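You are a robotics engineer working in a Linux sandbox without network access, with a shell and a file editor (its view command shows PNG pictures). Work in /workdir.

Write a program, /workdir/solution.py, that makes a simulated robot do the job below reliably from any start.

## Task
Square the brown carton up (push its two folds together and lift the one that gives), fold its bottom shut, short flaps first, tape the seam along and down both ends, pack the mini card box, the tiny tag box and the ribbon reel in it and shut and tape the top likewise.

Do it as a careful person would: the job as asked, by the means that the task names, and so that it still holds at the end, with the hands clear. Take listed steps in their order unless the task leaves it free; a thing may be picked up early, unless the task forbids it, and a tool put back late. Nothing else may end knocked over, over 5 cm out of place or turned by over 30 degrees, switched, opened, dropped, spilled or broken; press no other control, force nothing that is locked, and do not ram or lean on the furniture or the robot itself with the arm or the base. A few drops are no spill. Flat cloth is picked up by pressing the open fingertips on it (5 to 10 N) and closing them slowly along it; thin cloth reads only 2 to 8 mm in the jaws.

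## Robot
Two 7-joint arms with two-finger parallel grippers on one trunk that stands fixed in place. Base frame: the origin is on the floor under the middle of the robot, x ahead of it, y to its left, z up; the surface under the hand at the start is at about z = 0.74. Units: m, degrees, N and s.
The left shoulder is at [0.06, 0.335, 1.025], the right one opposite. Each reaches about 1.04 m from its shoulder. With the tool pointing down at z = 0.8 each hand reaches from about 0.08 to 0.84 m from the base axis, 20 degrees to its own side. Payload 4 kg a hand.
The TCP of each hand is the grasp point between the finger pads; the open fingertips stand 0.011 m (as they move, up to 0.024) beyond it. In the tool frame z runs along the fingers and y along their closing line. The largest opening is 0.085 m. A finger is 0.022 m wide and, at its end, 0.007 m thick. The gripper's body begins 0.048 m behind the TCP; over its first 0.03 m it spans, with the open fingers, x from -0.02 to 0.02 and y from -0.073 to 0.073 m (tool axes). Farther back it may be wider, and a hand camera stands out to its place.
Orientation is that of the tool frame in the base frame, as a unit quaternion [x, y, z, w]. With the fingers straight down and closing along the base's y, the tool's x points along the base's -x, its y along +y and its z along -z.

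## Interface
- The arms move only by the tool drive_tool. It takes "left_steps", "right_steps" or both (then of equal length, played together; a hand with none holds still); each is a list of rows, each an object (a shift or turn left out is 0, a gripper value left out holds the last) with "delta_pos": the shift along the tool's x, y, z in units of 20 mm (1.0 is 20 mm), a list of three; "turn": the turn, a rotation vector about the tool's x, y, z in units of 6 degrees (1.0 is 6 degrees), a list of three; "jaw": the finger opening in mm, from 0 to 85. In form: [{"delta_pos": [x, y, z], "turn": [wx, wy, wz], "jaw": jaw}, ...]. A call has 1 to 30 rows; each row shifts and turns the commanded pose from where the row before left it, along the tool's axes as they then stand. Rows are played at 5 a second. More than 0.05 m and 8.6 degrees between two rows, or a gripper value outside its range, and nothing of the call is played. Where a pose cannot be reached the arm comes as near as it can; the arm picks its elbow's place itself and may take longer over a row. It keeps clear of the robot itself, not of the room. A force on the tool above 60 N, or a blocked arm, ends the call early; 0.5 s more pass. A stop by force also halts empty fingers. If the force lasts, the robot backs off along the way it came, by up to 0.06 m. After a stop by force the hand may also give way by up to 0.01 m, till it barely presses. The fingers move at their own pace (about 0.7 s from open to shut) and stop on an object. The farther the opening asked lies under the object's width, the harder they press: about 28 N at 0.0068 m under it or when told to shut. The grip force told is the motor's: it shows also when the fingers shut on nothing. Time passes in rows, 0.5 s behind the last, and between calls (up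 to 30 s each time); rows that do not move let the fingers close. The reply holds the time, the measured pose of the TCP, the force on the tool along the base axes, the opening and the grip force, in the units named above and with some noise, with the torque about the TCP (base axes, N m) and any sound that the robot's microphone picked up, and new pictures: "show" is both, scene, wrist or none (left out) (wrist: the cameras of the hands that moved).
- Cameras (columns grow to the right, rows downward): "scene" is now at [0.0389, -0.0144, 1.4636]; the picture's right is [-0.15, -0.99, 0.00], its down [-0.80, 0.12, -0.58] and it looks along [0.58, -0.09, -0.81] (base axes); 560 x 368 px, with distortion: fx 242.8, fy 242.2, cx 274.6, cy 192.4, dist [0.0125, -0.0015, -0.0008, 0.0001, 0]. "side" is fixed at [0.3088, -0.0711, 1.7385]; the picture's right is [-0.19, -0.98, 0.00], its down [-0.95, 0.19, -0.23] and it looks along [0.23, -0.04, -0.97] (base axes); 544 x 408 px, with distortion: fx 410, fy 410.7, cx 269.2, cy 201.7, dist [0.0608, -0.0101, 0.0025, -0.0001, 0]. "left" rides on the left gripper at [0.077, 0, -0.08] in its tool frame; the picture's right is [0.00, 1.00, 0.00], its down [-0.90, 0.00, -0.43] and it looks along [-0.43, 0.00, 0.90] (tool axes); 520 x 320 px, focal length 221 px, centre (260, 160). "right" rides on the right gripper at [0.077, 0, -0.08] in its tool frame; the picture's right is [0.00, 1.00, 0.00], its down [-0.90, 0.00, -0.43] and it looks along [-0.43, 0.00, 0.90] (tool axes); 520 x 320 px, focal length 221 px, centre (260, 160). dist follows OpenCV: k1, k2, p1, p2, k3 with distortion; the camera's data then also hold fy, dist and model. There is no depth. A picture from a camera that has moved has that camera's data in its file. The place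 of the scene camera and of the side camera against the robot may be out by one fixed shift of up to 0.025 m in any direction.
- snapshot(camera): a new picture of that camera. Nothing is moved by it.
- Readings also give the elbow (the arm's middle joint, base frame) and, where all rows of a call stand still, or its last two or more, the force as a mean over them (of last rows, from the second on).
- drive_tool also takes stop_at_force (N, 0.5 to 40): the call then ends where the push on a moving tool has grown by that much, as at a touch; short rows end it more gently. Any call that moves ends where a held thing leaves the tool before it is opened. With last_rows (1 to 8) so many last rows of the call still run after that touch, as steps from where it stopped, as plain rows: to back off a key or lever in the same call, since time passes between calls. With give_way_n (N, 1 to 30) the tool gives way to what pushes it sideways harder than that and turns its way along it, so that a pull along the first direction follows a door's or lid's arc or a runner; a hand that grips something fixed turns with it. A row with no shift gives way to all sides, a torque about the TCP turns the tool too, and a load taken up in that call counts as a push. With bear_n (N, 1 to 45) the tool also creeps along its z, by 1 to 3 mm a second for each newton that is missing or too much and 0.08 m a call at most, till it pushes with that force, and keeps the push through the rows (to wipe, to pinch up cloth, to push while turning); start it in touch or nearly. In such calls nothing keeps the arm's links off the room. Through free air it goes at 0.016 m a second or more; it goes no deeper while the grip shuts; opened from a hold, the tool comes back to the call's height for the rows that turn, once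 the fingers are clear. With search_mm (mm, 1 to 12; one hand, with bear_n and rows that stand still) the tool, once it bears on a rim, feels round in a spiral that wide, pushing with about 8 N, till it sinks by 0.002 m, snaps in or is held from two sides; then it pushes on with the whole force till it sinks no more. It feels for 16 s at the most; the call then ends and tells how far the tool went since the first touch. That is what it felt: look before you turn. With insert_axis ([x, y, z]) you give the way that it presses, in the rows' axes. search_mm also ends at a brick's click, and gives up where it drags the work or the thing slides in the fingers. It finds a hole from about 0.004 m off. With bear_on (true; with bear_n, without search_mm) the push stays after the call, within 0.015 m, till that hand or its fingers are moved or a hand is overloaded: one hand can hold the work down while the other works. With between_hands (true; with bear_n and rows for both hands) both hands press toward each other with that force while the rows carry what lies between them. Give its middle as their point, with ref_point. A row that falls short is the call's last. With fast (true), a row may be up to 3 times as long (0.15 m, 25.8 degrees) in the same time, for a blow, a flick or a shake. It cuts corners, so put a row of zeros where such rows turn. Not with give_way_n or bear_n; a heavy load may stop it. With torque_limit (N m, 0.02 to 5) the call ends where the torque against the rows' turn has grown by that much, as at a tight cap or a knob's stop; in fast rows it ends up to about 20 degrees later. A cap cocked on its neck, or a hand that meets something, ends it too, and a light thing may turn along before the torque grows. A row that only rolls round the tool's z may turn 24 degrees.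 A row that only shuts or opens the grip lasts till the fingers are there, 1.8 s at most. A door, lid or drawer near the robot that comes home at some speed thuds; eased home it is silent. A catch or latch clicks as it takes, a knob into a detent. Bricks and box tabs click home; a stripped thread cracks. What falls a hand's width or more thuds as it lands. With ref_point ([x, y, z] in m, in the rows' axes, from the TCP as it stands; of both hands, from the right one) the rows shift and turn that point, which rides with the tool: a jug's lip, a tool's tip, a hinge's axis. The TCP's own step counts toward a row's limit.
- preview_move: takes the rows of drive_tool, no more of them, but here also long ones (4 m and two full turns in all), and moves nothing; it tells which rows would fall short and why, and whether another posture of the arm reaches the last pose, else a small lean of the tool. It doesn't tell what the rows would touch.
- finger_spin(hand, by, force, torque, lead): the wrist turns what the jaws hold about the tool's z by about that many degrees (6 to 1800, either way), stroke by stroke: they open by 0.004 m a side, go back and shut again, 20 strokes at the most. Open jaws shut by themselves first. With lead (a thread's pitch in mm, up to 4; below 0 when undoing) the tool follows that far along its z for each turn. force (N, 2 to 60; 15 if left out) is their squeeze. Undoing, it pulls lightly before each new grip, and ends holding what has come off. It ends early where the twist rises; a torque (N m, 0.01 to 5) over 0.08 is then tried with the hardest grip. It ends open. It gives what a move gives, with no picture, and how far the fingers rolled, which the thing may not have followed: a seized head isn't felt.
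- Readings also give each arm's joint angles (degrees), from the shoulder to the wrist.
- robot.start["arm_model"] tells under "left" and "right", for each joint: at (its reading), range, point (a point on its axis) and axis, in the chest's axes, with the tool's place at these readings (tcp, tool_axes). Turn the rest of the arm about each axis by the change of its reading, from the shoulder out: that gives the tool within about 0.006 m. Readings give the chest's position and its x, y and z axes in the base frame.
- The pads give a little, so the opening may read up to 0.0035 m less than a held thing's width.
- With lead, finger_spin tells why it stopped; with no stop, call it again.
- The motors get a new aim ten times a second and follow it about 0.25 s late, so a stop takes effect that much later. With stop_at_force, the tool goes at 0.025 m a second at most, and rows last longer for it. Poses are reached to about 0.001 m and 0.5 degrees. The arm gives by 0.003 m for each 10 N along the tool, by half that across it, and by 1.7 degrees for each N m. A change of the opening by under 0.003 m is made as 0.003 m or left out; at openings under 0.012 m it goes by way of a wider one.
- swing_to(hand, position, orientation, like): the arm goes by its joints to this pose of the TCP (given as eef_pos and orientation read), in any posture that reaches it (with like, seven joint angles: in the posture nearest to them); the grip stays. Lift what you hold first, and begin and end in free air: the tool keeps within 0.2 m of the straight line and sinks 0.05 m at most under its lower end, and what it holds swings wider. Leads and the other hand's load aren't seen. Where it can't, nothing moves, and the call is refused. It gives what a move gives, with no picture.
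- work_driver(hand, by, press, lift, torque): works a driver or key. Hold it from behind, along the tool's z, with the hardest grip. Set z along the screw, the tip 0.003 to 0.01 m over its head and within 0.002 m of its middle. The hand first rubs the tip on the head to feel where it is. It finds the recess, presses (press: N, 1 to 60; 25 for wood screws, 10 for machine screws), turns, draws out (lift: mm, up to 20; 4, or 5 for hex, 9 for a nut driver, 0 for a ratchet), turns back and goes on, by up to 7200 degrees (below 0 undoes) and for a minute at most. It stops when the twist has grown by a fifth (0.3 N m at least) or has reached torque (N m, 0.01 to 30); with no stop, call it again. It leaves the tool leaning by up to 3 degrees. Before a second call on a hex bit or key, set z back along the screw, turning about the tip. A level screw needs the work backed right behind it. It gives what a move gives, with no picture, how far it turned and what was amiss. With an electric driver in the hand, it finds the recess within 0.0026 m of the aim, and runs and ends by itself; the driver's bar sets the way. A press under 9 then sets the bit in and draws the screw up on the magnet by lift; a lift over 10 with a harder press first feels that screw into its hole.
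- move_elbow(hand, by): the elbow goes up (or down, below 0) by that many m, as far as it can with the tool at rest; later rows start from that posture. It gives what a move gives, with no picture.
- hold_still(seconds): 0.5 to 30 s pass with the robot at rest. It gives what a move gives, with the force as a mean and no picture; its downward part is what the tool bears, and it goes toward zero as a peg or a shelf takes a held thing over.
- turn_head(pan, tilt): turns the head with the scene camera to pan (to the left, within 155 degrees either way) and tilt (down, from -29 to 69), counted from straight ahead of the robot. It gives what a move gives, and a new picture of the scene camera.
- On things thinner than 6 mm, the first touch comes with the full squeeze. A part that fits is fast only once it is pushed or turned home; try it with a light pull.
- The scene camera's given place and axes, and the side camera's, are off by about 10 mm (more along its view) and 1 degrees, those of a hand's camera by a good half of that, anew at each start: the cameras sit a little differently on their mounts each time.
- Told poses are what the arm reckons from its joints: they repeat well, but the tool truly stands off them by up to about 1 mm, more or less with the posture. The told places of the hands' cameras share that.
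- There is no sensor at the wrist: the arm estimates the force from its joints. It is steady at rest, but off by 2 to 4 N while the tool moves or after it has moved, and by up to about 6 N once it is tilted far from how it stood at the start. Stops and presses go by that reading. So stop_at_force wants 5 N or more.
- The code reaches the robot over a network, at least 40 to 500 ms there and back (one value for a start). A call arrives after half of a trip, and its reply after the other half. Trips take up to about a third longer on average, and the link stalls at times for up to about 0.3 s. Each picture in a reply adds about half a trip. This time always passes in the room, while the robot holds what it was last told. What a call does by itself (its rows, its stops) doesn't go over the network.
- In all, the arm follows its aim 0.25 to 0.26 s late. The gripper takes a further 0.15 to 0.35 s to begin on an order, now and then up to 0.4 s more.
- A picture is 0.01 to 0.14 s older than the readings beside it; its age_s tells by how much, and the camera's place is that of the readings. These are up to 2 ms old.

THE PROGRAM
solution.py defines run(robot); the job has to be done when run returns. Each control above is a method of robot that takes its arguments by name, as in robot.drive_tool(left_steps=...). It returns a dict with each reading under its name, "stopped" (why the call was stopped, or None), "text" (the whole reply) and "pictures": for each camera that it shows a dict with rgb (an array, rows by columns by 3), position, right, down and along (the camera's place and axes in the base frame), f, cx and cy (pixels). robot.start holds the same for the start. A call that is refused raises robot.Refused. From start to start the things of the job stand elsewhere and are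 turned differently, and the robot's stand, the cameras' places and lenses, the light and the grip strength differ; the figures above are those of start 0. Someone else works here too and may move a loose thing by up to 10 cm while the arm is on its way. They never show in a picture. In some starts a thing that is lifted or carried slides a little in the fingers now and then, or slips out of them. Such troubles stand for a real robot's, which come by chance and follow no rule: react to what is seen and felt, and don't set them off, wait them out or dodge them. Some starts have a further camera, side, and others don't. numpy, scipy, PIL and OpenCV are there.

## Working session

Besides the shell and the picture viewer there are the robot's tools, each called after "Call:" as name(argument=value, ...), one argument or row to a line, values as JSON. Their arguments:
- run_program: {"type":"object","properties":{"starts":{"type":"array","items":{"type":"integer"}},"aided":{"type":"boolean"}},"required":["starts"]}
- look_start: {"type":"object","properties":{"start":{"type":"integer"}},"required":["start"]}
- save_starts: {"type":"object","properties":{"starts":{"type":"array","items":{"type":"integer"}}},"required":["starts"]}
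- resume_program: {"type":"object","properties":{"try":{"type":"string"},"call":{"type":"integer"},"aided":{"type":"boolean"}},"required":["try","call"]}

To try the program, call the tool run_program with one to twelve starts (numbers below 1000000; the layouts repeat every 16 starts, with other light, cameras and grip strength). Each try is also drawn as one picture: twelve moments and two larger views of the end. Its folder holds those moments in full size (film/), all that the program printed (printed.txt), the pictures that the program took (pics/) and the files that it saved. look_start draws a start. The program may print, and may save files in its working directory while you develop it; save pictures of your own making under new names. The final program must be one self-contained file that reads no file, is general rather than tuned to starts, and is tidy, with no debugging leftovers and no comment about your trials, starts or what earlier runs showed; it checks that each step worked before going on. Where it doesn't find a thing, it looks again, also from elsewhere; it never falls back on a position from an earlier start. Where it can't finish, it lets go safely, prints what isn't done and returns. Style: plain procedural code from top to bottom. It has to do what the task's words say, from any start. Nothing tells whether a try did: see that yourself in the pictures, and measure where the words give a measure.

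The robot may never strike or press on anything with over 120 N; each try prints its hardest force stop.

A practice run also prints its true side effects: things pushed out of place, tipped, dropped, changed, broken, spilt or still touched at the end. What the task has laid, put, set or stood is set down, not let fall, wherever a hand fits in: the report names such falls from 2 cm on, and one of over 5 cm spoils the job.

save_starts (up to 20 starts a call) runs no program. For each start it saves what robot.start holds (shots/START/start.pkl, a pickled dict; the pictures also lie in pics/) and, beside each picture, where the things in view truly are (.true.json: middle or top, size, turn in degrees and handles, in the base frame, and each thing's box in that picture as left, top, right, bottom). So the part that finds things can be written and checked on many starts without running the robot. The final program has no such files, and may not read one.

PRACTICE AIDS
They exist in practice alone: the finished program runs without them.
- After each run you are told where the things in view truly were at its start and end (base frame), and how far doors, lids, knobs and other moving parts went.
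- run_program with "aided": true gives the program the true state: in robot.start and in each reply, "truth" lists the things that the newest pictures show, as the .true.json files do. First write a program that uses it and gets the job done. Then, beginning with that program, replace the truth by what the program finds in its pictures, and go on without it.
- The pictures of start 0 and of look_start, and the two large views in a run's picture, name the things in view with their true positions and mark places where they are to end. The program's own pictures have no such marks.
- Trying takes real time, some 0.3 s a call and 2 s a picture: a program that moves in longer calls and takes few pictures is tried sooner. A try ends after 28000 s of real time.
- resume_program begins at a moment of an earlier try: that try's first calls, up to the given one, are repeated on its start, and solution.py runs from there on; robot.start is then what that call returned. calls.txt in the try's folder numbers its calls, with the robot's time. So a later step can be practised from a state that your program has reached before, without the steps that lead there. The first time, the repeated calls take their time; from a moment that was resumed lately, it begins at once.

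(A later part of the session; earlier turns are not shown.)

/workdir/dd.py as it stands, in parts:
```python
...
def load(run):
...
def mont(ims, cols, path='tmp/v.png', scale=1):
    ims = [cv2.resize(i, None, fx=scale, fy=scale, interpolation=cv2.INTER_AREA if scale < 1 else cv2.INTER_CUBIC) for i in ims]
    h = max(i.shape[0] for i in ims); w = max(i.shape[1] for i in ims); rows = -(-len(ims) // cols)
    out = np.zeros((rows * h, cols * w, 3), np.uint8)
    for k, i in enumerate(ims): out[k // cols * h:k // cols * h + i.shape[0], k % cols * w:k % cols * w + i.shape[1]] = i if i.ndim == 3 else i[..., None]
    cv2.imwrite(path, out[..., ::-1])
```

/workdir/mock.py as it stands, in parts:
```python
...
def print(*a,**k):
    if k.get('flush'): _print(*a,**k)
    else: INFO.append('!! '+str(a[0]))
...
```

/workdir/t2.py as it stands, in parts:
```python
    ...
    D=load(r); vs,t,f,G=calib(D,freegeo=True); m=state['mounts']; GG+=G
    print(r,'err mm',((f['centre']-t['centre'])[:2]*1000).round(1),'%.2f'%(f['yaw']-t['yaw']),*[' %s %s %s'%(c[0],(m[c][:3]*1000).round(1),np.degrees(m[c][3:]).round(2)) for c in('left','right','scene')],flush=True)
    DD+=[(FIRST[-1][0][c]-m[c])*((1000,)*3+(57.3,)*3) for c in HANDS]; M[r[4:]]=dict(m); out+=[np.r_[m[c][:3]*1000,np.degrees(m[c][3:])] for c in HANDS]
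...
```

```bash
cd /workdir && cat p2b.py && cat dd.py && ls runs | tail -15
```

```text
def patches(name):
    """How a thing looks from above: its height and its patches (colour, weight, outline), later ones over earlier."""
    def oblong(length, width, middle=(0, 0, 0)):
        return block(vec(-length, -width, 0) / 2, vec(length, width, 0) / 2)[0] + middle

    def disc(radius, middle=(0, 0, 0)):
        return drum(middle, radius, 0, 0)[0]

    if name == CARTON:
        length, width = LENGTH + WIDTH, HEIGHT + 2 * FLAP
        return 0.008, [("card", -0.7, oblong(length + 0.05, width + 0.05)), ("card", 1, oblong(length, width))]
    if name == GUN:
        return 0.044, [("red", 0.35, oblong(0.128, 0.02, (-0.088, -0.017, 0))), ("orange", 0.3, disc(0.054, GUN_ROLL)),
                       ("red", 0.35, disc(0.037, GUN_ROLL))]
    length, width, height = ITEMS[name]
    if name == REEL:
        return height, [("yellow", -2, disc(0.06)), ("white", 0.3, disc(0.027)), ("yellow", 0.8, disc(0.017))]
    colour = "teal" if name == "mini card box" else "crimson"
    return height, [(colour, -0.7, oblong(length + 0.03, width + 0.03)), (colour, 1, oblong(length, width))]


def spot(name, views, cells):
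    """On which of some cells a thing's colours are matched best, and how well (up to 1)."""
    height, parts = patches(name)
    maps = {colour: np.float32(coloured(views, colour, GRID + height * UP, 0.15)) for colour, _, _ in parts}
    half = int(max(np.linalg.norm(outline, axis=1).max() for _, _, outline in parts) / CELL) + 1
    found = []
    for yaw in range(0, {GUN: 360, REEL: 1}.get(name, 180), 6):
        stencil = np.zeros((2 * half + 1,) * 2, np.uint8)
        for index, (_, _, outline) in enumerate(parts, 1):
            cv2.fillConvexPoly(stencil, np.int32(((outline @ yawed(yaw).T)[:, 1::-1] / CELL + half) * 16), index, shift=4)
        match = cells * sum(weight * cv2.filter2D(maps[colour], -1, (stencil == index) / (stencil == index).sum(),
                                                  borderType=cv2.BORDER_CONSTANT)
                            for index, (colour, weight, _) in enumerate(parts, 1))
        found.append({"name": name, "centre": at_height(GRID.reshape(-1, 3)[match.argmax()], 0), "yaw": yaw,
                      "rest": (0, 0), "match": match.max()})
    return max(found, key=lambda thing: thing["match"])


def spot_fallen_gun(views, cells):
    """For each rest of a fallen gun: where its handle and its roll meet their colours best, and how well (up to 1)."""
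    marks = {"red": np.linspace((-0.147, -0.017, 0), (-0.045, -0.017, 0), 7),
             "orange": GUN_ROLL + 0.047 * np.array([heading(angle) for angle in range(15, 180, 30)])}
    layers = {colour: np.float32([coloured(views, colour, GRID + z * UP, 0.15) for z in np.arange(15) * 4 * CELL])
              for colour in marks}

    def best_place(rest, yaw):
        gun = {"name": GUN, "centre": np.zeros(3), "yaw": yaw, "rest": rest}
        (position, axes), match = thing_pose(gun), 0
        for colour, points in marks.items():
            for x, y, z in np.round((points @ axes.T + position - TABLE * UP) / CELL).astype(int):
                match = match + np.roll(layers[colour][(z + 2) // 4], (-x, -y), (0, 1))
        match = cv2.GaussianBlur(match, (0, 0), 1) * cells / 13
        return {**gun, "centre": at_height(GRID.reshape(-1, 3)[match.argmax()], 0), "match": match.max()}

    return [max((best_place(rest, yaw) for yaw in range(0, 360, 5)), key=lambda gun: gun["match"]) for rest in RESTS[GUN]]


def shows_tape(box, view):
    """Whether a band runs along the seam and down the near end that is redder than the card, or brighter where it glints."""
    rim, along, across = box_frame(box)
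    seam = rim + CARD * UP + np.outer(np.linspace(-0.08, 0.08, 9), along)
    end = rim + (LENGTH / 2 + CARD) * along - np.outer((0.01, 0.017, 0.024), UP)
    for stations in (seam, end):
        glow = tints_at(view, stations[:, None] + np.outer((-0.048, 0.048, -0.007, 0.007), across)) @ (1.3, 1, 1)
        if (glow[:, 2:].min(axis=1) - np.fmin(*glow[:, :2].T) > 0.13).sum() < len(stations) - 1:
            return False
    return True


# ---------------------------------------------------------------- finding the things

def under(box):
    """The cells on which the standing carton stands."""
    return (np.abs((GRID - box["centre"]) @ yawed(box["yaw"]))[..., :2] < (LENGTH / 2, WIDTH / 2)).all(axis=2)


def free_cells(name):
    """Where on the table to look for a thing: not in the carton, and the things to pack lie apart from the gun."""
    cells = (state["room"] > -0.01) & ~under(state["box"])
    if name != GUN and GUN in state["things"]:
        cells &= np.linalg.norm((GRID - state["things"][GUN]["centre"])[..., :2], axis=2) > 0.15
    return cells


def sharpened(rough, views, turn):
    """A thing fitted to the lines near a rough guess, whose yaw may be out by some turn."""
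    leeway = {"centre": (0.005, 0.005, 0), "yaw": 4, "rest": 0 if lies_flat(rough) else 6}
    starts = search(thing_shape, rough, views, 0.024, rough["yaw"] + np.arange(-turn, turn + 1, 3), 2)
    return best_of(thing_shape, [fit(thing_shape, start, leeway, views) for start in [rough] + starts], views)


def locate_thing(name, views):
    """The gun or one of the things to pack as the views show it on the table, or None."""
    rough = spot(name, views, free_cells(name))
    thing = sharpened(rough, views, 15 * (name != REEL))
    if name in state["lifted"] and support(thing_shape(thing), views) < 0.27:
        fallen = ([sharpened(guess, views, 15) for guess in spot_fallen_gun(views, free_cells(name))] if name == GUN
                  else [sharpened({**rough, "rest": rest}, views, 90) for rest in RESTS[name]])
        thing = best_of(thing_shape, [thing] + fallen, views)
    clear = support(thing_shape(thing), views)
    if thing["match"] < (0.3 if clear > 0.26 else 0.45) or clear < (0.2 if name == GUN else 0.14):
        return None
    state["things"][name] = thing
    return thing


def look_at(place, hand, distance):
    """The hand camera's view of a place on the table, if the arm gets there."""
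    pose = viewpoint(hand, at_height(place, TABLE + 0.03), distance)
    if best_posture(hand, [pose])[0] < 0:
        return []
    reach(hand, [pose])
    return look(hand)


def find_thing(name):
    """Looks for a thing where it was last seen, then where the scene camera shows it, then all over the table."""
    hand, distance, sides = ("right", 0.29, (-0.55, -0.3, -0.05)) if name == GUN else ("left", 0.22, (0.1, -0.1, -0.3))
    if name in state["things"]:
        place = state["things"][name]["centre"]
        views = look_at(place, hand, distance)
        thing = views and locate_thing(name, views)
        if thing and lies_flat(thing) and np.linalg.norm(thing["centre"] - place) < 0.06:
            return thing
    for either in HANDS:
        park(either)
    scenes = look("scene")
    guesses = [spot(name, scenes, free_cells(name))] + (spot_fallen_gun(scenes, free_cells(name)) if name == GUN else [])
    likeliest = max(guesses, key=lambda guess: guess["match"])["centre"]
    for place in (likeliest, *itertools.product((0.42, 0.62), sides)):
        thing = locate_thing(name, scenes + look_at(place, hand, distance))
        if thing:
            return thing
    raise Trouble(f"the {name} is nowhere to be seen")


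def look_again(thing, hand):
    """A last look from just above a thing; raises Trouble if it no longer lies as it did."""
    views = look(hand)
    seen = fit(thing_shape, thing, {"centre": (0.004, 0.004, 0), "yaw": 3 * (thing["name"] != REEL)}, views, (6, 4, 3, 2))
    if support(thing_shape(seen), views) < 0.16 or not same_place(seen, thing, 0.005, 5):
        raise Trouble(f"the {thing['name']} has been moved")


def contents(box, views):
    """The things that any of the views shows in the open carton."""
    return [name for name in ITEMS if any(spot(name, [view], under(box))["match"] > 0.35 for view in views)]


def gun_in_hand():
    """How the gun sits in the right hand (the TCP and the tool's axes, in the gun's axes), or None."""
    tcp, tool = measured("right")
    views = [prepared("right", snapshot("right"), masked=False)]

    def gun_to_tool(hold):
        return Rotation.from_rotvec(hold["turn"], degrees=True).as_matrix().T @ yawed(180) @ DOWN

    def shape_of(hold):
        axes = tool @ gun_to_tool(hold).T
        return placed(own_shape(GUN), tcp - axes @ hold["grip"], axes)

    starts = [{"grip": GUN_GRIP + (slid, 0, -0.003), "turn": vec(0, GUN_SLANT + sunk, 0)}
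              for slid in (-0.024, -0.016, -0.008, 0, 0.008) for sunk in (-12, 0, 12)]
    leeway = {"grip": (0.006, 0.0007, 0.004), "turn": (1, 6, 1.5)}
    hold = best_of(shape_of, [fit(shape_of, start, leeway, views, (14, 10, 7, 5, 3)) for start in starts], views)
    hold = fit(shape_of, hold, leeway, views, (3, 2, 2))
    if support(shape_of(hold), views) > 0.25:
        return {"grip": hold["grip"], "tool": gun_to_tool(hold), "slant": hold["turn"][1]}


# ---------------------------------------------------------------- finding the carton

def locate_box(guess, views):
    """The carton as the views show it within a hand's length of a guess; flaps that are taken to be shut stay so."""
    leeway = {"centre": (0.005, 0.005, 0), "yaw": 3, "angle": 0.1 if guess["angle"] < 8 else 2}
    if guess["stand"] != "lying" and min(guess["flaps"]) < 90:
        leeway["flaps"] = 3
    starts = [guess] + search(carton_shape, guess, views, 0.112, guess["yaw"] + np.arange(-36, 37, 4))
    box = best_of(carton_shape, [fit(carton_shape, start, leeway, views, (4, 3, 2)) for start in starts], views)
    for flap in (2, 3, 0, 1) if "flaps" in leeway else ():
        if flap >= 2 or max(box["flaps"][2:]) < 25:
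            others = [{**box, "flaps": np.where(np.arange(4) == flap, angle, box["flaps"])} for angle in range(-45, 106, 5)]
            box = best_of(carton_shape, [box] + others, views)
    return fit(carton_shape, box, leeway, views, (3, 2, 1.5, 1.5))


def other_states(box):
    """How else the carton may stand after a step that was meant to leave it like this."""
    if box["stand"] == "lying":
        tube = {**box, "stand": "inverted", "angle": 87, "flaps": (0, 0, 0, 0)}
        return [{**box, "angle": angle} for angle in (2, 25, 45, 65, 87)] + [tube]
    shut = [{**box, "flaps": (90, 90, angle, angle)} for angle in (52, 90)]
    if box["stand"] == "inverted":
        return shut + [{**box, "stand": stand, "flaps": (0, 0, 0, 0)} for stand in ("lying", "upright")]
    return shut + [{**box, "stand": "inverted", "flaps": (90, 90, 90, 90)}]


def box_viewpoint(hand, box):
    height = {"lying": 0.07 * sin(box["angle"]), "inverted": 0.125, "upright": 0.08}[box["stand"]]
    target = at_height(box["centre"], TABLE + height)
    if hand == "right":
        return viewpoint(hand, target, 0.24)
    axes = hand_axes(heading(-75), heading(105), 36)
    return target + axes @ (0.03, 0, -0.27), axes, 85


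def other_places(box):
    """Where else the carton may stand after a step that was broken off."""
    centres = [box["centre"]] + ([state["place"][0]] if "place" in state else [])
    return [{**guess, "centre": centre, "yaw": guess["yaw"] + turn}
            for guess in [box] + other_states(box) for centre in centres for turn in (-50, 50)]


def find_box(expected):
    """Looks where the carton is and how it stands: with the scene camera and the left one, then with the right one."""
    for hand, other in (HANDS, HANDS[::-1]):
        if hand in state["loads"]:
            break
        if other not in state["loads"]:
            park(other)
        reach(hand, [box_viewpoint(hand, expected)])
        views = look("scene", hand)
        box = locate_box(expected, views)
        for guesses, enough in ((other_states, 0.23), (other_places, 0.18)):
            if support(carton_shape(box), views) < enough:
                box = best_of(carton_shape, [box] + [locate_box(guess, views) for guess in guesses(expected)], views)
        if support(carton_shape(box), views) > 0.18:
            box["taped"] = box["stand"] != "lying" and min(box["flaps"][2:]) > 45 and shows_tape(box, views[0])
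            if box["taped"]:
                box["flaps"] = (90, 90, 90, 90)
            box["contents"] = contents(box, views) if box["stand"] == "upright" else []
            state["box"] = box
            return box
    raise Trouble("the carton can't be made out")


def glance(box, *hands):
    """The carton as the cameras show it from where they are; raises Trouble if it has clearly been moved."""
    views, leeway = look("scene", *hands), {"centre": (0.002, 0.002, 0), "yaw": 1}
    starts = [box] + search(carton_shape, box, views, 0.112, box["yaw"] + np.arange(-36, 37, 6), 1)
    here, there = (fit(carton_shape, start, leeway, views) for start in starts)
    moved = evidence(carton_shape(there), views)[0] > 1.4 * evidence(carton_shape(here), views)[0] + 15
    if moved and not same_place(there, box, 0.012, 6):
        raise Trouble("the carton has been moved")
    return there if moved else here


# ---------------------------------------------------------------- the first look

def pads_shape(_):
    """The pads of the open fingers, in the tool's axes."""
    outline = np.array([(-0.011, 0, -0.0264), (0.011, 0, -0.0264), (0.011, 0, 0.0063), (0.007, 0, 0.011),
                        (-0.007, 0, 0.011), (-0.011, 0, 0.0063)])
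    return [prism(outline + (0, side * 0.0426, 0), vec(0, side * 0.0056, 0)) for side in (-1, 1)]


def views_round(centre):
    """Three views of a place by each hand's camera, and the same views of its own fingers, in the tool's axes."""
    views, of_fingers = [], {hand: [] for hand in HANDS}
    for hand in HANDS:
        for turn in (-120, 0, 120):
            reach(hand, [viewpoint(hand, at_height(centre, TABLE), 0.29, turn)])
            picture, (tcp, tool) = snapshot(hand), measured(hand)
            views.append(prepared(hand, picture))
            view = prepared(hand, picture, masked=False)
            of_fingers[hand].append({**view, "position": (view["position"] - tcp) @ tool, "axes": tool.T @ view["axes"]})
        park(hand)
    return views, of_fingers


def fit_pads(hand, views):
    """Shifts a hand camera's mount till the pads stand where it shows them."""
    starts = [{hand: state["mounts"][hand] + (x, 0, z, 0, 0, 0)}
              for x, z in ((0, 0), (-0.002, -0.004), (-0.002, 0.004), (0.002, -0.004), (0.002, 0.004))]
    fits = [fit(pads_shape, start, {hand: (0.002, 0.002, 0.002, 0, 0, 0.002)}, views, (5, 4, 3, 2, 1.5)) for start in starts]
    state["mounts"].update(max(fits, key=lambda mounts: evidence(pads_shape(mounts), views, mounts)[0]))


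def calibrate(rough, scenes, views, of_fingers):
    """Fits the flat carton and the errors of the cameras' mounts to the views, and returns the carton."""
    def fit_all(flat, hand_leeway, spreads):
        leeway = {"centre": (0.02, 0.02, 0), "yaw": 5, "left": hand_leeway, "right": hand_leeway,
                  "scene": (0.015, 0.015, 0.02, 0.02, 0.02, 0.02)}
        flat = fit(carton_shape, {**flat, **state["mounts"]}, leeway, scenes + views, spreads)
        state["mounts"] = {camera: flat.pop(camera) for camera in state["mounts"]}
        return flat

    guess = {"stand": "lying", "centre": rough["centre"], "angle": 2}
    yaws = wrapped(rough["yaw"] + np.r_[-9:10:3, 171:190:3])
    starts = search(carton_shape, guess, views, 0.072, yaws, 4)
    flat = best_of(carton_shape, [fit(carton_shape, start, {"centre": (0.005, 0.005, 0), "yaw": 3}, views) for start in starts], views)
    seen, = search(carton_shape, {**flat, "centre": rough["centre"]}, scenes, 0.02, [flat["yaw"]], 1)
    state["mounts"]["scene"][:3] = (flat["centre"] - seen["centre"]) @ scenes[0]["axes"]
    flat = fit_all(flat, (0.002, 0.002, 0.003, 0.002, 0.002, 0), (6, 5, 4, 3, 2, 1.5))
    for _ in range(2):
        for hand in HANDS:
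            fit_pads(hand, of_fingers[hand])
        flat = fit_all(flat, (0, 0, 0, 0.005, 0.005, 0), (2, 1.5, 1.5))
    return flat


def survey(pan, tilt):
    """Maps the table and finds the flat carton, whose edges also tell how the cameras truly sit, and the other things."""
    state["mounts"] = {camera: np.zeros(6) for camera in ("scene", *HANDS)}
    for hand in HANDS:
        park(hand)
    scenes = [prepared("scene", note(state["robot"].turn_head(pan=pan, tilt=tilt))["pictures"]["scene"])]
    state["wood"] = {"scene": wood_tint(scenes)}
    map_table(scenes[0])
    rough = spot(CARTON, scenes, (state["room"] > 0.06) & (GRID[..., 0] < 0.75))
    views, of_fingers = views_round(rough["centre"])
    scenes += look("scene")
    flat = state["box"] = calibrate(rough, scenes, views, of_fingers)
    if min(support(carton_shape(flat), [view]) for view in scenes + views) < 0.12:
        raise Trouble("the flat carton can't be made out")
    state["wood"].update({hand: wood_tint([view for view in views if view["camera"] == hand]) for hand in HANDS})
    map_table(scenes[-1])
    for name in (GUN, *ITEMS):
        if not locate_thing(name, scenes[-1:] + views[1::3]):
            find_thing(name)
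import pickle, glob, numpy as np, cv2
def load(run):
    f = open(f'runs/{run}/dump.pkl', 'rb'); D = pickle.load(f)
    if isinstance(D, dict):
        D = [D]
        try:
            while True: D.append(pickle.load(f))
        except EOFError: pass
    for d in D:
        for p in d['pics'].values():
            p['rgb'] = cv2.imdecode(np.frombuffer(p['png'], np.uint8), 1)
    return D
RUNS = [r.split('/')[1] for r in sorted(glob.glob('runs/*/dump.pkl'))]
def mont(ims, cols, path='tmp/v.png', scale=1):
    ims = [cv2.resize(i, None, fx=scale, fy=scale, interpolation=cv2.INTER_AREA if scale < 1 else cv2.INTER_CUBIC) for i in ims]
    h = max(i.shape[0] for i in ims); w = max(i.shape[1] for i in ims); rows = -(-len(ims) // cols)
    out = np.zeros((rows * h, cols * w, 3), np.uint8)
    for k, i in enumerate(ims): out[k // cols * h:k // cols * h + i.shape[0], k % cols * w:k % cols * w + i.shape[1]] = i if i.ndim == 3 else i[..., None]
    cv2.imwrite(path, out[..., ::-1])
054_start328
054_start329
054_start330
054_start331
054_start332
055_start400
055_start401
055_start403
055_start404
055_start405
055_start406
055_start407
055_start408
055_start410
055_start413
```

```bash
cd /workdir && cat devlog.py devtape.py devdrop.py lg.sh mk.sh
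```

```text
# ================= dev: logging
import sys, pickle, time, traceback
np.set_printoptions(precision=4, suppress=True, linewidth=200)
_log = open('log.txt', 'w'); TRUTH = {}; DUMP = []
_print = print
def print(*a):
    if not str(a[0]).startswith(('>>', ' #')): _print(*a); a = ('>> !!! #%d' % state.get('calls', 0), *a)
    _log.write(' '.join(str(x) for x in a) + '\n'); _log.flush()
def _where():
    f = sys._getframe(2); names = []
    while f:
        if f.f_code.co_name in globals() and f.f_code.co_name not in ('go', 'move', 'move_both', 'run', '_run', 'shut_and_tape', 'note', 'persist', 'approach', 'square_carton', 'pack_things', 'fold_flaps', 'tape_seam', 'square'): names.append('%s:%d' % (f.f_code.co_name, f.f_lineno))
        f = f.f_back
    return '.'.join(n.split(':')[0] for n in names[:0:-1]) + '.' + (names[0] if names else '')
_note = note
def note(reply):
    for t in reply.get('truth') or []: TRUTH[t['name']] = t
    state['calls'] = state.get('calls', 0) + 1
    return _note(reply)
_go = go
def go(ways, **kw):
    try: return _go(ways, **kw)
    finally:
        r = state['readings']
        for h, w in ways.items():
            p, R = measured(h)
            print(' #%d t%.0f' % (state['calls'], r['time']), _where(), h[0], p.round(3), 'e', ((p - w[-1][0]) * 1000).round().astype(int), '%.1f' % angle_between(R, w[-1][1]), 'F', reading(h, 'force').round().astype(int), 'T', reading(h, 'ft_torque').round(1), 'g%.1f' % gap(h), 'q', reading(h, 'joint angles').round().astype(int))
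        if r['stopped']: print('>> STOPPED', r['stopped'])
        for l in r['text'].split('\n'):
            if 'short' in l or 'sound' in l or 'heard' in l: print(' # TEXT', l[:300])
_swing = swing
def swing(hand, pose, posture):
    _swing(hand, pose, posture); print(' #%d swing' % state['calls'], _where(), hand, posture.round(), reading(hand, 'joint angles').round())
def dump(tag, pics, **extra):
    with open('dump.pkl', 'ab') as f:
        pickle.dump({'tag': tag, 'call': state['calls'], 'pics': {c: {**{k: v for k, v in p.items() if k != 'rgb'}, 'png': cv2.imencode('.png', np.asarray(p['rgb']))[1].tobytes()} for c, p in pics.items()},
        'truth': dict(TRUTH), 'hands': {h: (*measured(h), gap(h)) for h in HANDS}, 'joints': {h: reading(h, 'joint angles') for h in HANDS}, 'where': _where(), **extra}, f)
PICS = {}
def snapshot(camera):
    r = state['robot'].snapshot(camera=camera); state['calls'] += 1
    for t in r.get('truth') or []: TRUTH[t['name']] = t; SEEN.append(t)
    PICS[camera] = r['pictures'][camera]; return PICS[camera]
SEEN = []
def flush(tag, **extra):
    dump(tag, dict(PICS), **extra); PICS.clear()
def save_state(): pickle.dump({k: v for k, v in state.items() if k not in ('robot', 'readings')}, open('state_%d.pkl' % state['calls'], 'wb'))
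def true_box(box):
    c = dict(TRUTH['brown carton']); i = TRUTH['brown carton inside']
    if box.get('stand', 'lying') == 'lying' and abs(i['top'][2] - .811) < .002:
        c.update(yaw=i['yaw'], centre=vec(*i['top']) + .04 * heading(i['yaw'] + 90) - .069 * UP)
    X = heading(c['yaw']); Y = np.cross(UP, X)
    d = vec(*TRUTH['brown carton inside']['top']) - c['centre']
    roll = wrapped(np.degrees(np.arctan2(d @ UP, d @ Y) - np.arctan2(0.069, -0.04)))
    for t in SEEN[-60:]:
        if t['name'][13:] in ('left wall', 'right wall'): state['th'] = t['now']
        if t['name'][13:] == 'back wall': state['th'] = 180 - t['now']
    th = state.get('th', 2)
    centre = c['centre'] + yawed(c['yaw']) @ about((1, 0, 0), roll) @ vec(0.0675 * cos(th), 0, 0.00175 + 0.0675 * sin(th))
    stand = 'lying' if abs(roll) < 45 else 'inverted' if -135 < roll < 0 else 'upright' if 0 < roll < 135 else 'back'
    yaw = c['yaw'] if stand == 'lying' else box['yaw'] + wrapped(c['yaw'] - box['yaw'], 180)
    return {**box, 'stand': stand, 'centre': at_height(centre, 0), 'yaw': yaw, 'angle': 180 - th if stand == 'upright' else th, 'z': centre[2], 'roll': roll}
def true_flaps():
    return ' '.join('%s=%.0f' % (''.join(w[0] for w in n.split()[2:4]), t['now']) for n, t in sorted(TRUTH.items()) if 'flap' in n and abs(t['now']) > 1.5)
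def true_thing(n):
    t = TRUTH[n]; return {'centre': at_height(t['centre'], 0), 'yaw': t['yaw']}
def true_held():
    from scipy.optimize import least_squares
    g = TRUTH['red tape gun']; p, R = measured('right')
    c = vec(*g['centre']); hd = vec(*g['handles'][0]); R0 = R @ (yawed(180) @ DOWN).T
    def res(x):
        G = R0 @ Rotation.from_rotvec(x).as_matrix()
        return np.r_[(G @ vec(-0.0928, -0.017, 0) - (hd - c)) / 0.0005, (np.degrees(np.arccos(G[2, 2])) - g['tilt']) / 0.4, x[0] / 0.03, x[2] / 0.03,
            wrapped(np.degrees(np.arctan2(G[1, 0], G[0, 0])) - g['yaw']) / 0.4 * np.hypot(G[0, 0], G[1, 0])]
    s = least_squares(res, np.zeros(3)); G = R0 @ Rotation.from_rotvec(s.x).as_matrix()
    return {'droop': np.degrees(s.x[1]), 'tcp': G.T @ (p - c) - GUN_ROLLER, 'tool': G.T @ R, 'rot': np.degrees(s.x), 'roller': c + G @ GUN_ROLLER}
def things_line():
    return ' | '.join('%s %s y%.0f t%.0f' % (n.split()[1], TRUTH[n]['centre'], TRUTH[n]['yaw'], TRUTH[n].get('tilt', 0)) for n in (*ITEMS, 'red tape gun') if n in TRUTH)
def mm(v): return (np.asarray(v)[:2] * 1000).round().astype(int)
def safe(f):
    try: return f()
    except Exception as e: return '?' if TRUTH else ''
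SUP = []
_support = support
def support(*a): SUP.append(_support(*a)); return SUP[-1]
_views_round = views_round
def views_round(c):
    global snapshot
    real = snapshot
    def shoot(cam): p = real(cam); flush('calib'); return p
    snapshot = shoot
    try: return _views_round(c)
    finally: snapshot = real
_calibrate = calibrate
def calibrate(rough, scenes, views, of):
    flat = _calibrate(rough, scenes, views, of); flush('survey')
    print('>> calib m%.2f' % rough['match'], flat['centre'][:2].round(3), 'y%.1f' % flat['yaw'], 'sup', np.array([_support(carton_shape(flat), [v]) for v in scenes + views]).round(2), 'pads', np.array([_support(pads_shape(0), of[h]) for h in HANDS]).round(2),
          safe(lambda: ('e', mm(flat['centre'] - true_box(flat)['centre']))))
    return flat
_find_box = find_box
def find_box(expected):
    n = len(SUP)
    try: b = _find_box(expected)
    except Trouble: flush('box', expect=expected, stay=False); print('>> box lost', np.round(SUP[n:], 2)); raise
    t = safe(lambda: true_box(b)); flush('box', expect=expected, found=b, true=t, stay=False)
    try: print('>> #%d t%.0f box' % (state['calls'], state['readings']['time']), b['stand'][:3], b['centre'][:2].round(3), 'y%.0f a%.0f' % (b['yaw'], b['angle']), np.round(b.get('flaps', ())).astype(int), 'TAPED' * bool(b['taped']), ''.join(n[0] for n in b['contents']), 's%.2f' % SUP[-1], '(s0 %.2f)' % SUP[n] if SUP[n] < .23 else '',
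          'd', mm(b['centre'] - expected['centre']), '%.0f' % (b['yaw'] - expected['yaw']), safe(lambda: '| e %s %.0f %.0f %s %s' % (mm(b['centre'] - t['centre']), b['yaw'] - t['yaw'], b['angle'] - t['angle'], t['stand'] if t['stand'] != b['stand'] else '', true_flaps())))
    except Exception as e: print('>> logfail', repr(e))
    return b
_glance = glance; _evidence = evidence
def glance(box, *hands):
    global evidence
    E = []
    def evidence(*a): E.append(_evidence(*a)); return E[-1]
    b = None
    try: b = _glance(box, *hands); return b
    finally:
        evidence = _evidence; flush('glance', expect=box, found=b)
        try: print('>> glance', _where().split('.')[0], 'here %.0f/%d there %.0f/%d' % (*E[1], *E[0]), 'MOVED' if b is None else 'd %s %.1f' % (mm(b['centre'] - box['centre']), b['yaw'] - box['yaw']), safe(lambda: 'e %s' % mm(b['centre'] - true_box(b)['centre'])))
        except Exception as e: print('>> logfail', repr(e))
_locate_thing = locate_thing
def locate_thing(name, views):
    t = _locate_thing(name, views); tn = 'red tape gun' if name == GUN else name
    if PICS: flush('gun' if name == GUN else 'item', name=name, found=t)
    try: print('>> #%d' % state['calls'], name, 's%.2f' % SUP[-1], t and 'm%.2f %s y%.0f r%s' % (t['match'], t['centre'][:2].round(3), t['yaw'], np.round(t['rest'])), safe(lambda: 'e %s %.0f' % (mm(t['centre'] - true_thing(tn)['centre']), wrapped(t['yaw'] - TRUTH[tn]['yaw'], 180) * (name != REEL))))
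    except Exception as e: print('>> logfail', repr(e))
    return t
_look_again = look_again
def look_again(thing, hand):
    try: _look_again(thing, hand)
    finally: flush('again', thing=thing); print('>> again s%.2f' % SUP[-1])
_gun_in_hand = gun_in_hand
def gun_in_hand():
    h = _gun_in_hand(); t = safe(true_held); flush('held', found=h, true=t); p, R = measured('right')
    try: print('>> #%d held s%.2f' % (state['calls'], SUP[-1]), h and '%s %.0f' % ((h['grip'] * 1000).round(), h['slant']), safe(lambda: 'e %s' % (1000 * (p - R @ h['tool'].T @ (h['grip'] - GUN_ROLLER) - t['roller'])).round()))
    except Exception as e: print('>> logfail', repr(e))
    return h
_push_at = push_at
def push_at(*a): f = _push_at(*a); print('>> press %.1f' % f); return f
_persist = persist
def persist(step, done, *details):
    print('>> == #%d t%.0f' % (state['calls'], state['readings']['time']), step.__name__, *details); save_state(); _persist(step, done, *details)
_run = run
def run(robot):
    for t in robot.start.get('truth') or []: TRUTH[t['name']] = t
    t0 = time.time()
    try: _run(robot)
    except Exception: print('ERROR', traceback.format_exc())
    print('>> END real %.0f s' % (time.time() - t0), safe(things_line), safe(true_flaps))


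# ================= dev: tape tabs, close-ups, forced drags
BOTTOM = {0: .040, 1: .046, 3: .052, 4: .058, 5: .052, 6: .046, 7: .052, 8: .052, 9: .040, 10: .052, 11: .052, 13: .052}
DRAGS = {5: 'mtr', 6: 'mtr', 7: 'mtr', 8: 'mtr', 10: 'mtr', 11: 'mtr'}
PLAN = {0: [('ribbon', .3)], 1: [('mini', .3), ('ribbon', .2)], 3: [('tiny', .25)], 4: [('ribbon', .4), ('tiny', .35)], 9: [('mini', .4)], 13: [('mini', .25), ('tiny', .2), ('ribbon', .3)]}
pack_things = _pack_things
_lay_tape = lay_tape; _move = move
def lay_tape(box, held):
    TABS['inverted'] = BOTTOM[layout()]; print('>> tab', box['stand'], TABS[box['stand']])
    return _lay_tape(box, held)
def move(hand, *way, **kw):
    a = aimed(hand)
    if sys._getframe(1).f_code.co_name == 'lay_tape' and hand == 'right' and len(way) == 1 and kw.get('step') == .004 and abs(way[0][0][2] - a[0][2]) > .02 and state['box']['stand'] == 'upright' and layout() in (0, 1, 3, 4, 5):
        f = sys._getframe(1).f_locals; n = 16; S = ''; out = []
        for i in range(n):
            _move(hand, between(a, way[0], (i + 1) / n), **kw); S += state['sounds']; p, R = measured('right')
            z = (p - R @ f['held']['tool'].T @ (f['held']['grip'] - GUN_ROLLER))[2] - rim_height(state['box'])
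            if state['sounds']: out.append('%.0f:%s' % (z * 1000, state['sounds'][7:].replace(', ', '+')))
        print('>> wall', ' '.join(out)); state['sounds'] = S; return False
    return _move(hand, *way, **kw)
_grasp_for = grasp_for; DRAGGED = set()
def grasp_for(item, box):
    if item['name'][0] in DRAGS.get(layout(), '') and item['name'] not in DRAGGED: DRAGGED.add(item['name']); return None
    return _grasp_for(item, box)
_drag = drag
def drag(hand, thing, place, box):
    save_state(); print('>> #%d drag' % state['calls'], thing['name'], thing['centre'][:2].round(3), np.round(thing['rest']), '->', place[:2].round(3)); _drag(hand, thing, place, box)
_tip_over = tip_over
def tip_over(item, box):
    save_state(); r = _tip_over(item, box); print('>> #%d tip_over' % state['calls'], item['name'], np.round(item['rest']), r); return r
def ends(tag):
    rim, along, _ = box_frame(state['box'])
    for end in (1, -1):
        pose = (rim + end * .145 * along + .04 * UP, hand_axes(end * along), 85)
        if end < 0 and layout() in (7, 10): continue
        try: reach('right', [pose]); snapshot('right'); flush('end', box=state['box'], end=end, mounts=state['mounts'])
        except Trouble as e: print('>> end view', e)
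    park('right')
_shut_and_tape = shut_and_tape
def shut_and_tape():
    _shut_and_tape(); park('left'); ends('end')
_survey = survey
def survey(*a):
    _survey(*a)
    if layout() in (1, 3, 8, 11):
        t = TRUTH['carton leaflet']; out = heading(t['yaw'] + 90); hand = 'left' if t['centre'][1] > -.1 else 'right'
        for side, dz in ((.11, .04), (.09, -.04)):
            target = vec(*t['centre']) + side * heading(t['yaw']) + dz * (UP + .5 * out); R = hand_axes(out, -out, 75 if dz > 0 else 62)
            pose = (target - R @ vec(-.43, 0, .9) * .18 - R @ vec(.077, 0, -.08), R, 85)
            try: reach(hand, [shifted(pose, -.06 * out), pose]); move(hand, pose, step=.01, feel=6); snapshot(hand); flush('leaflet'); move(hand, shifted(pose, -.08 * out))
            except Trouble as e: print('>> leaflet view', e)
        park(hand)


# ================= dev: forced drops
LAYOUTS = [[0.538, -0.52], [0.539, -0.456], [0.462, -0.389], [0.511, -0.479], [0.448, -0.507], [0.552, -0.499], [0.612, -0.534], [0.411, -0.478], [0.497, -0.329], [0.559, -0.508], [0.402, -0.506], [0.571, -0.515], [0.557, -0.462], [0.534, -0.513], [0.51, -0.546], [0.485, -0.491]]

_go2 = go; TODO = []
def layout(): return int(np.argmin(np.linalg.norm(np.array(LAYOUTS) - FIRST[0][:2], axis=1)))
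FIRST = []
def go(ways, **kw):
    hand = list(ways)[0]
    if not FIRST: FIRST.append(vec(*TRUTH['red tape gun']['centre'])); TODO.extend(PLAN.get(layout(), [])); print('>> layout', layout(), TODO)
    long = np.linalg.norm(ways[hand][-1][0] - aimed(hand)[0]) > 0.08
    if len(ways) == 1 and hand in state['loads'] and long and kw.get('step', .04) >= .025 and 'withdraw' not in _where():
        w = _where()
        kind = ('leave' if 'take_gun' in w else 'back' if 'put_gun_back' in w else ('return' if kw.get('turn') == 6 else 'go') if 'lay_tape' in w
                else state['loads'][hand][0].split()[0] if 'pack' in w else '')
        hit = [t for t in TODO if t[0] == kind and (hand == 'left' or t == TODO[0])]
        if hit:
            TODO.remove(hit[0]); share = hit[0][1]
            way = ways[hand]
            rows = [between(a, b, (i + 1) / n) for a, b in zip([aimed(hand)] + way, way) for n in [rows_needed(a, b, kw.get('step', .04), kw.get('turn', 8))] for i in range(n)]
            n = max(1, int(share * len(rows))); name = state['loads'].pop(hand)[0]
            _go2({hand: rows[:n] + [(*r[:2], 85 if hand == 'left' else 45) for r in (rows + rows[-1:] * 2)[n:n + 2]]}, **kw)
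            wait(1.5); snapshot('scene'); snapshot(hand); flush('drop')
            t = TRUTH['red tape gun' if name == GUN else name]
            print('>> DROP #%d' % state['calls'], kind, share, aimed(hand)[0].round(3), '->', t['centre'], 'y%.0f t%.0f' % (t['yaw'], t.get('tilt', 0)))
            save_state()
            raise Trouble('forced drop')
    return _go2(ways, **kw)
_pack_things = pack_things
def pack_things():
    _pack_things()
    if PLAN.get(layout()): raise Trouble('end of the test')
_turn_gun = turn_gun
def turn_gun(gun, box):
    save_state(); print('>> #%d turn_gun' % state['calls'], gun['centre'][:2].round(3), round(gun['yaw']), np.round(gun['rest']))
    r = _turn_gun(gun, box); g = state['things'][GUN]; print('>> turned', r, g['centre'][:2].round(3), round(g['yaw'])); return r
PLAN = {0: [('leave', .5), ('back', .6), ('mini', .45)], 1: [('leave', .9), ('back', .3), ('tiny', .5)], 3: [('go', .25), ('back', .8), ('ribbon', .5)],
        4: [('leave', .3), ('go', .1), ('mini', .65)], 5: [('leave', .7), ('return', .7), ('tiny', .3)], 6: [('leave', .15), ('return', .9), ('ribbon', .35)],
        7: [('go', .4), ('back', .45), ('tiny', .7)], 8: [('leave', .6), ('back', .1), ('mini', .2)], 9: [('leave', .8), ('back', .55), ('ribbon', .65)]}
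#!/bin/bash
# lg.sh N regex [run]: tail of a run's log, shortened
d=${3:+/workdir/runs/$3/}; d=${d:-$(ls -d /workdir/runs/*/ | tail -1)}
grep -E "${2:->>|Trouble|Error}" ${d}log.txt | tail -${1:-20} | sed -E 's/stage\.//; s/\.reach:[0-9]*/>/; s/ q \[.*//; s/  +/ /g; s/\[ /[/g; s/>> TEXT //' | cut -c1-170
#!/bin/bash
# usage: mk.sh file...  -> concatenates into solution.py
cat "$@" > /workdir/solution.py
```

```bash
cd /workdir && export OMP_NUM_THREADS=1 OPENBLAS_NUM_THREADS=1 && cat > tmp/ev.py <<'EOF'
import sys; sys.path.insert(0,'/workdir')
from dd import *
ims=[]
for r in sys.argv[2:]:
    for d in load(r):
        if d['tag']==sys.argv[1]:
            for c,p in d['pics'].items():
                if c in('left','right'):
                    im=p['rgb'].copy(); cv2.putText(im,'%s %s %s'%(r[-3:],d.get('end',''),d.get('box',{}).get('stand','')),(5,15),0,.5,(255,0,0),1); ims.append(im)
print(len(ims)); mont(ims,4 if sys.argv[1]=='end' else 2,scale=1 if sys.argv[1]=='end' else 1.6)
EOF
python3 tmp/ev.py end 055_start400 055_start405 055_start406 055_start413 && cp tmp/v.png tmp/v1.png && python3 tmp/ev.py leaflet 055_start401 055_start403
```

```text
16
4
```

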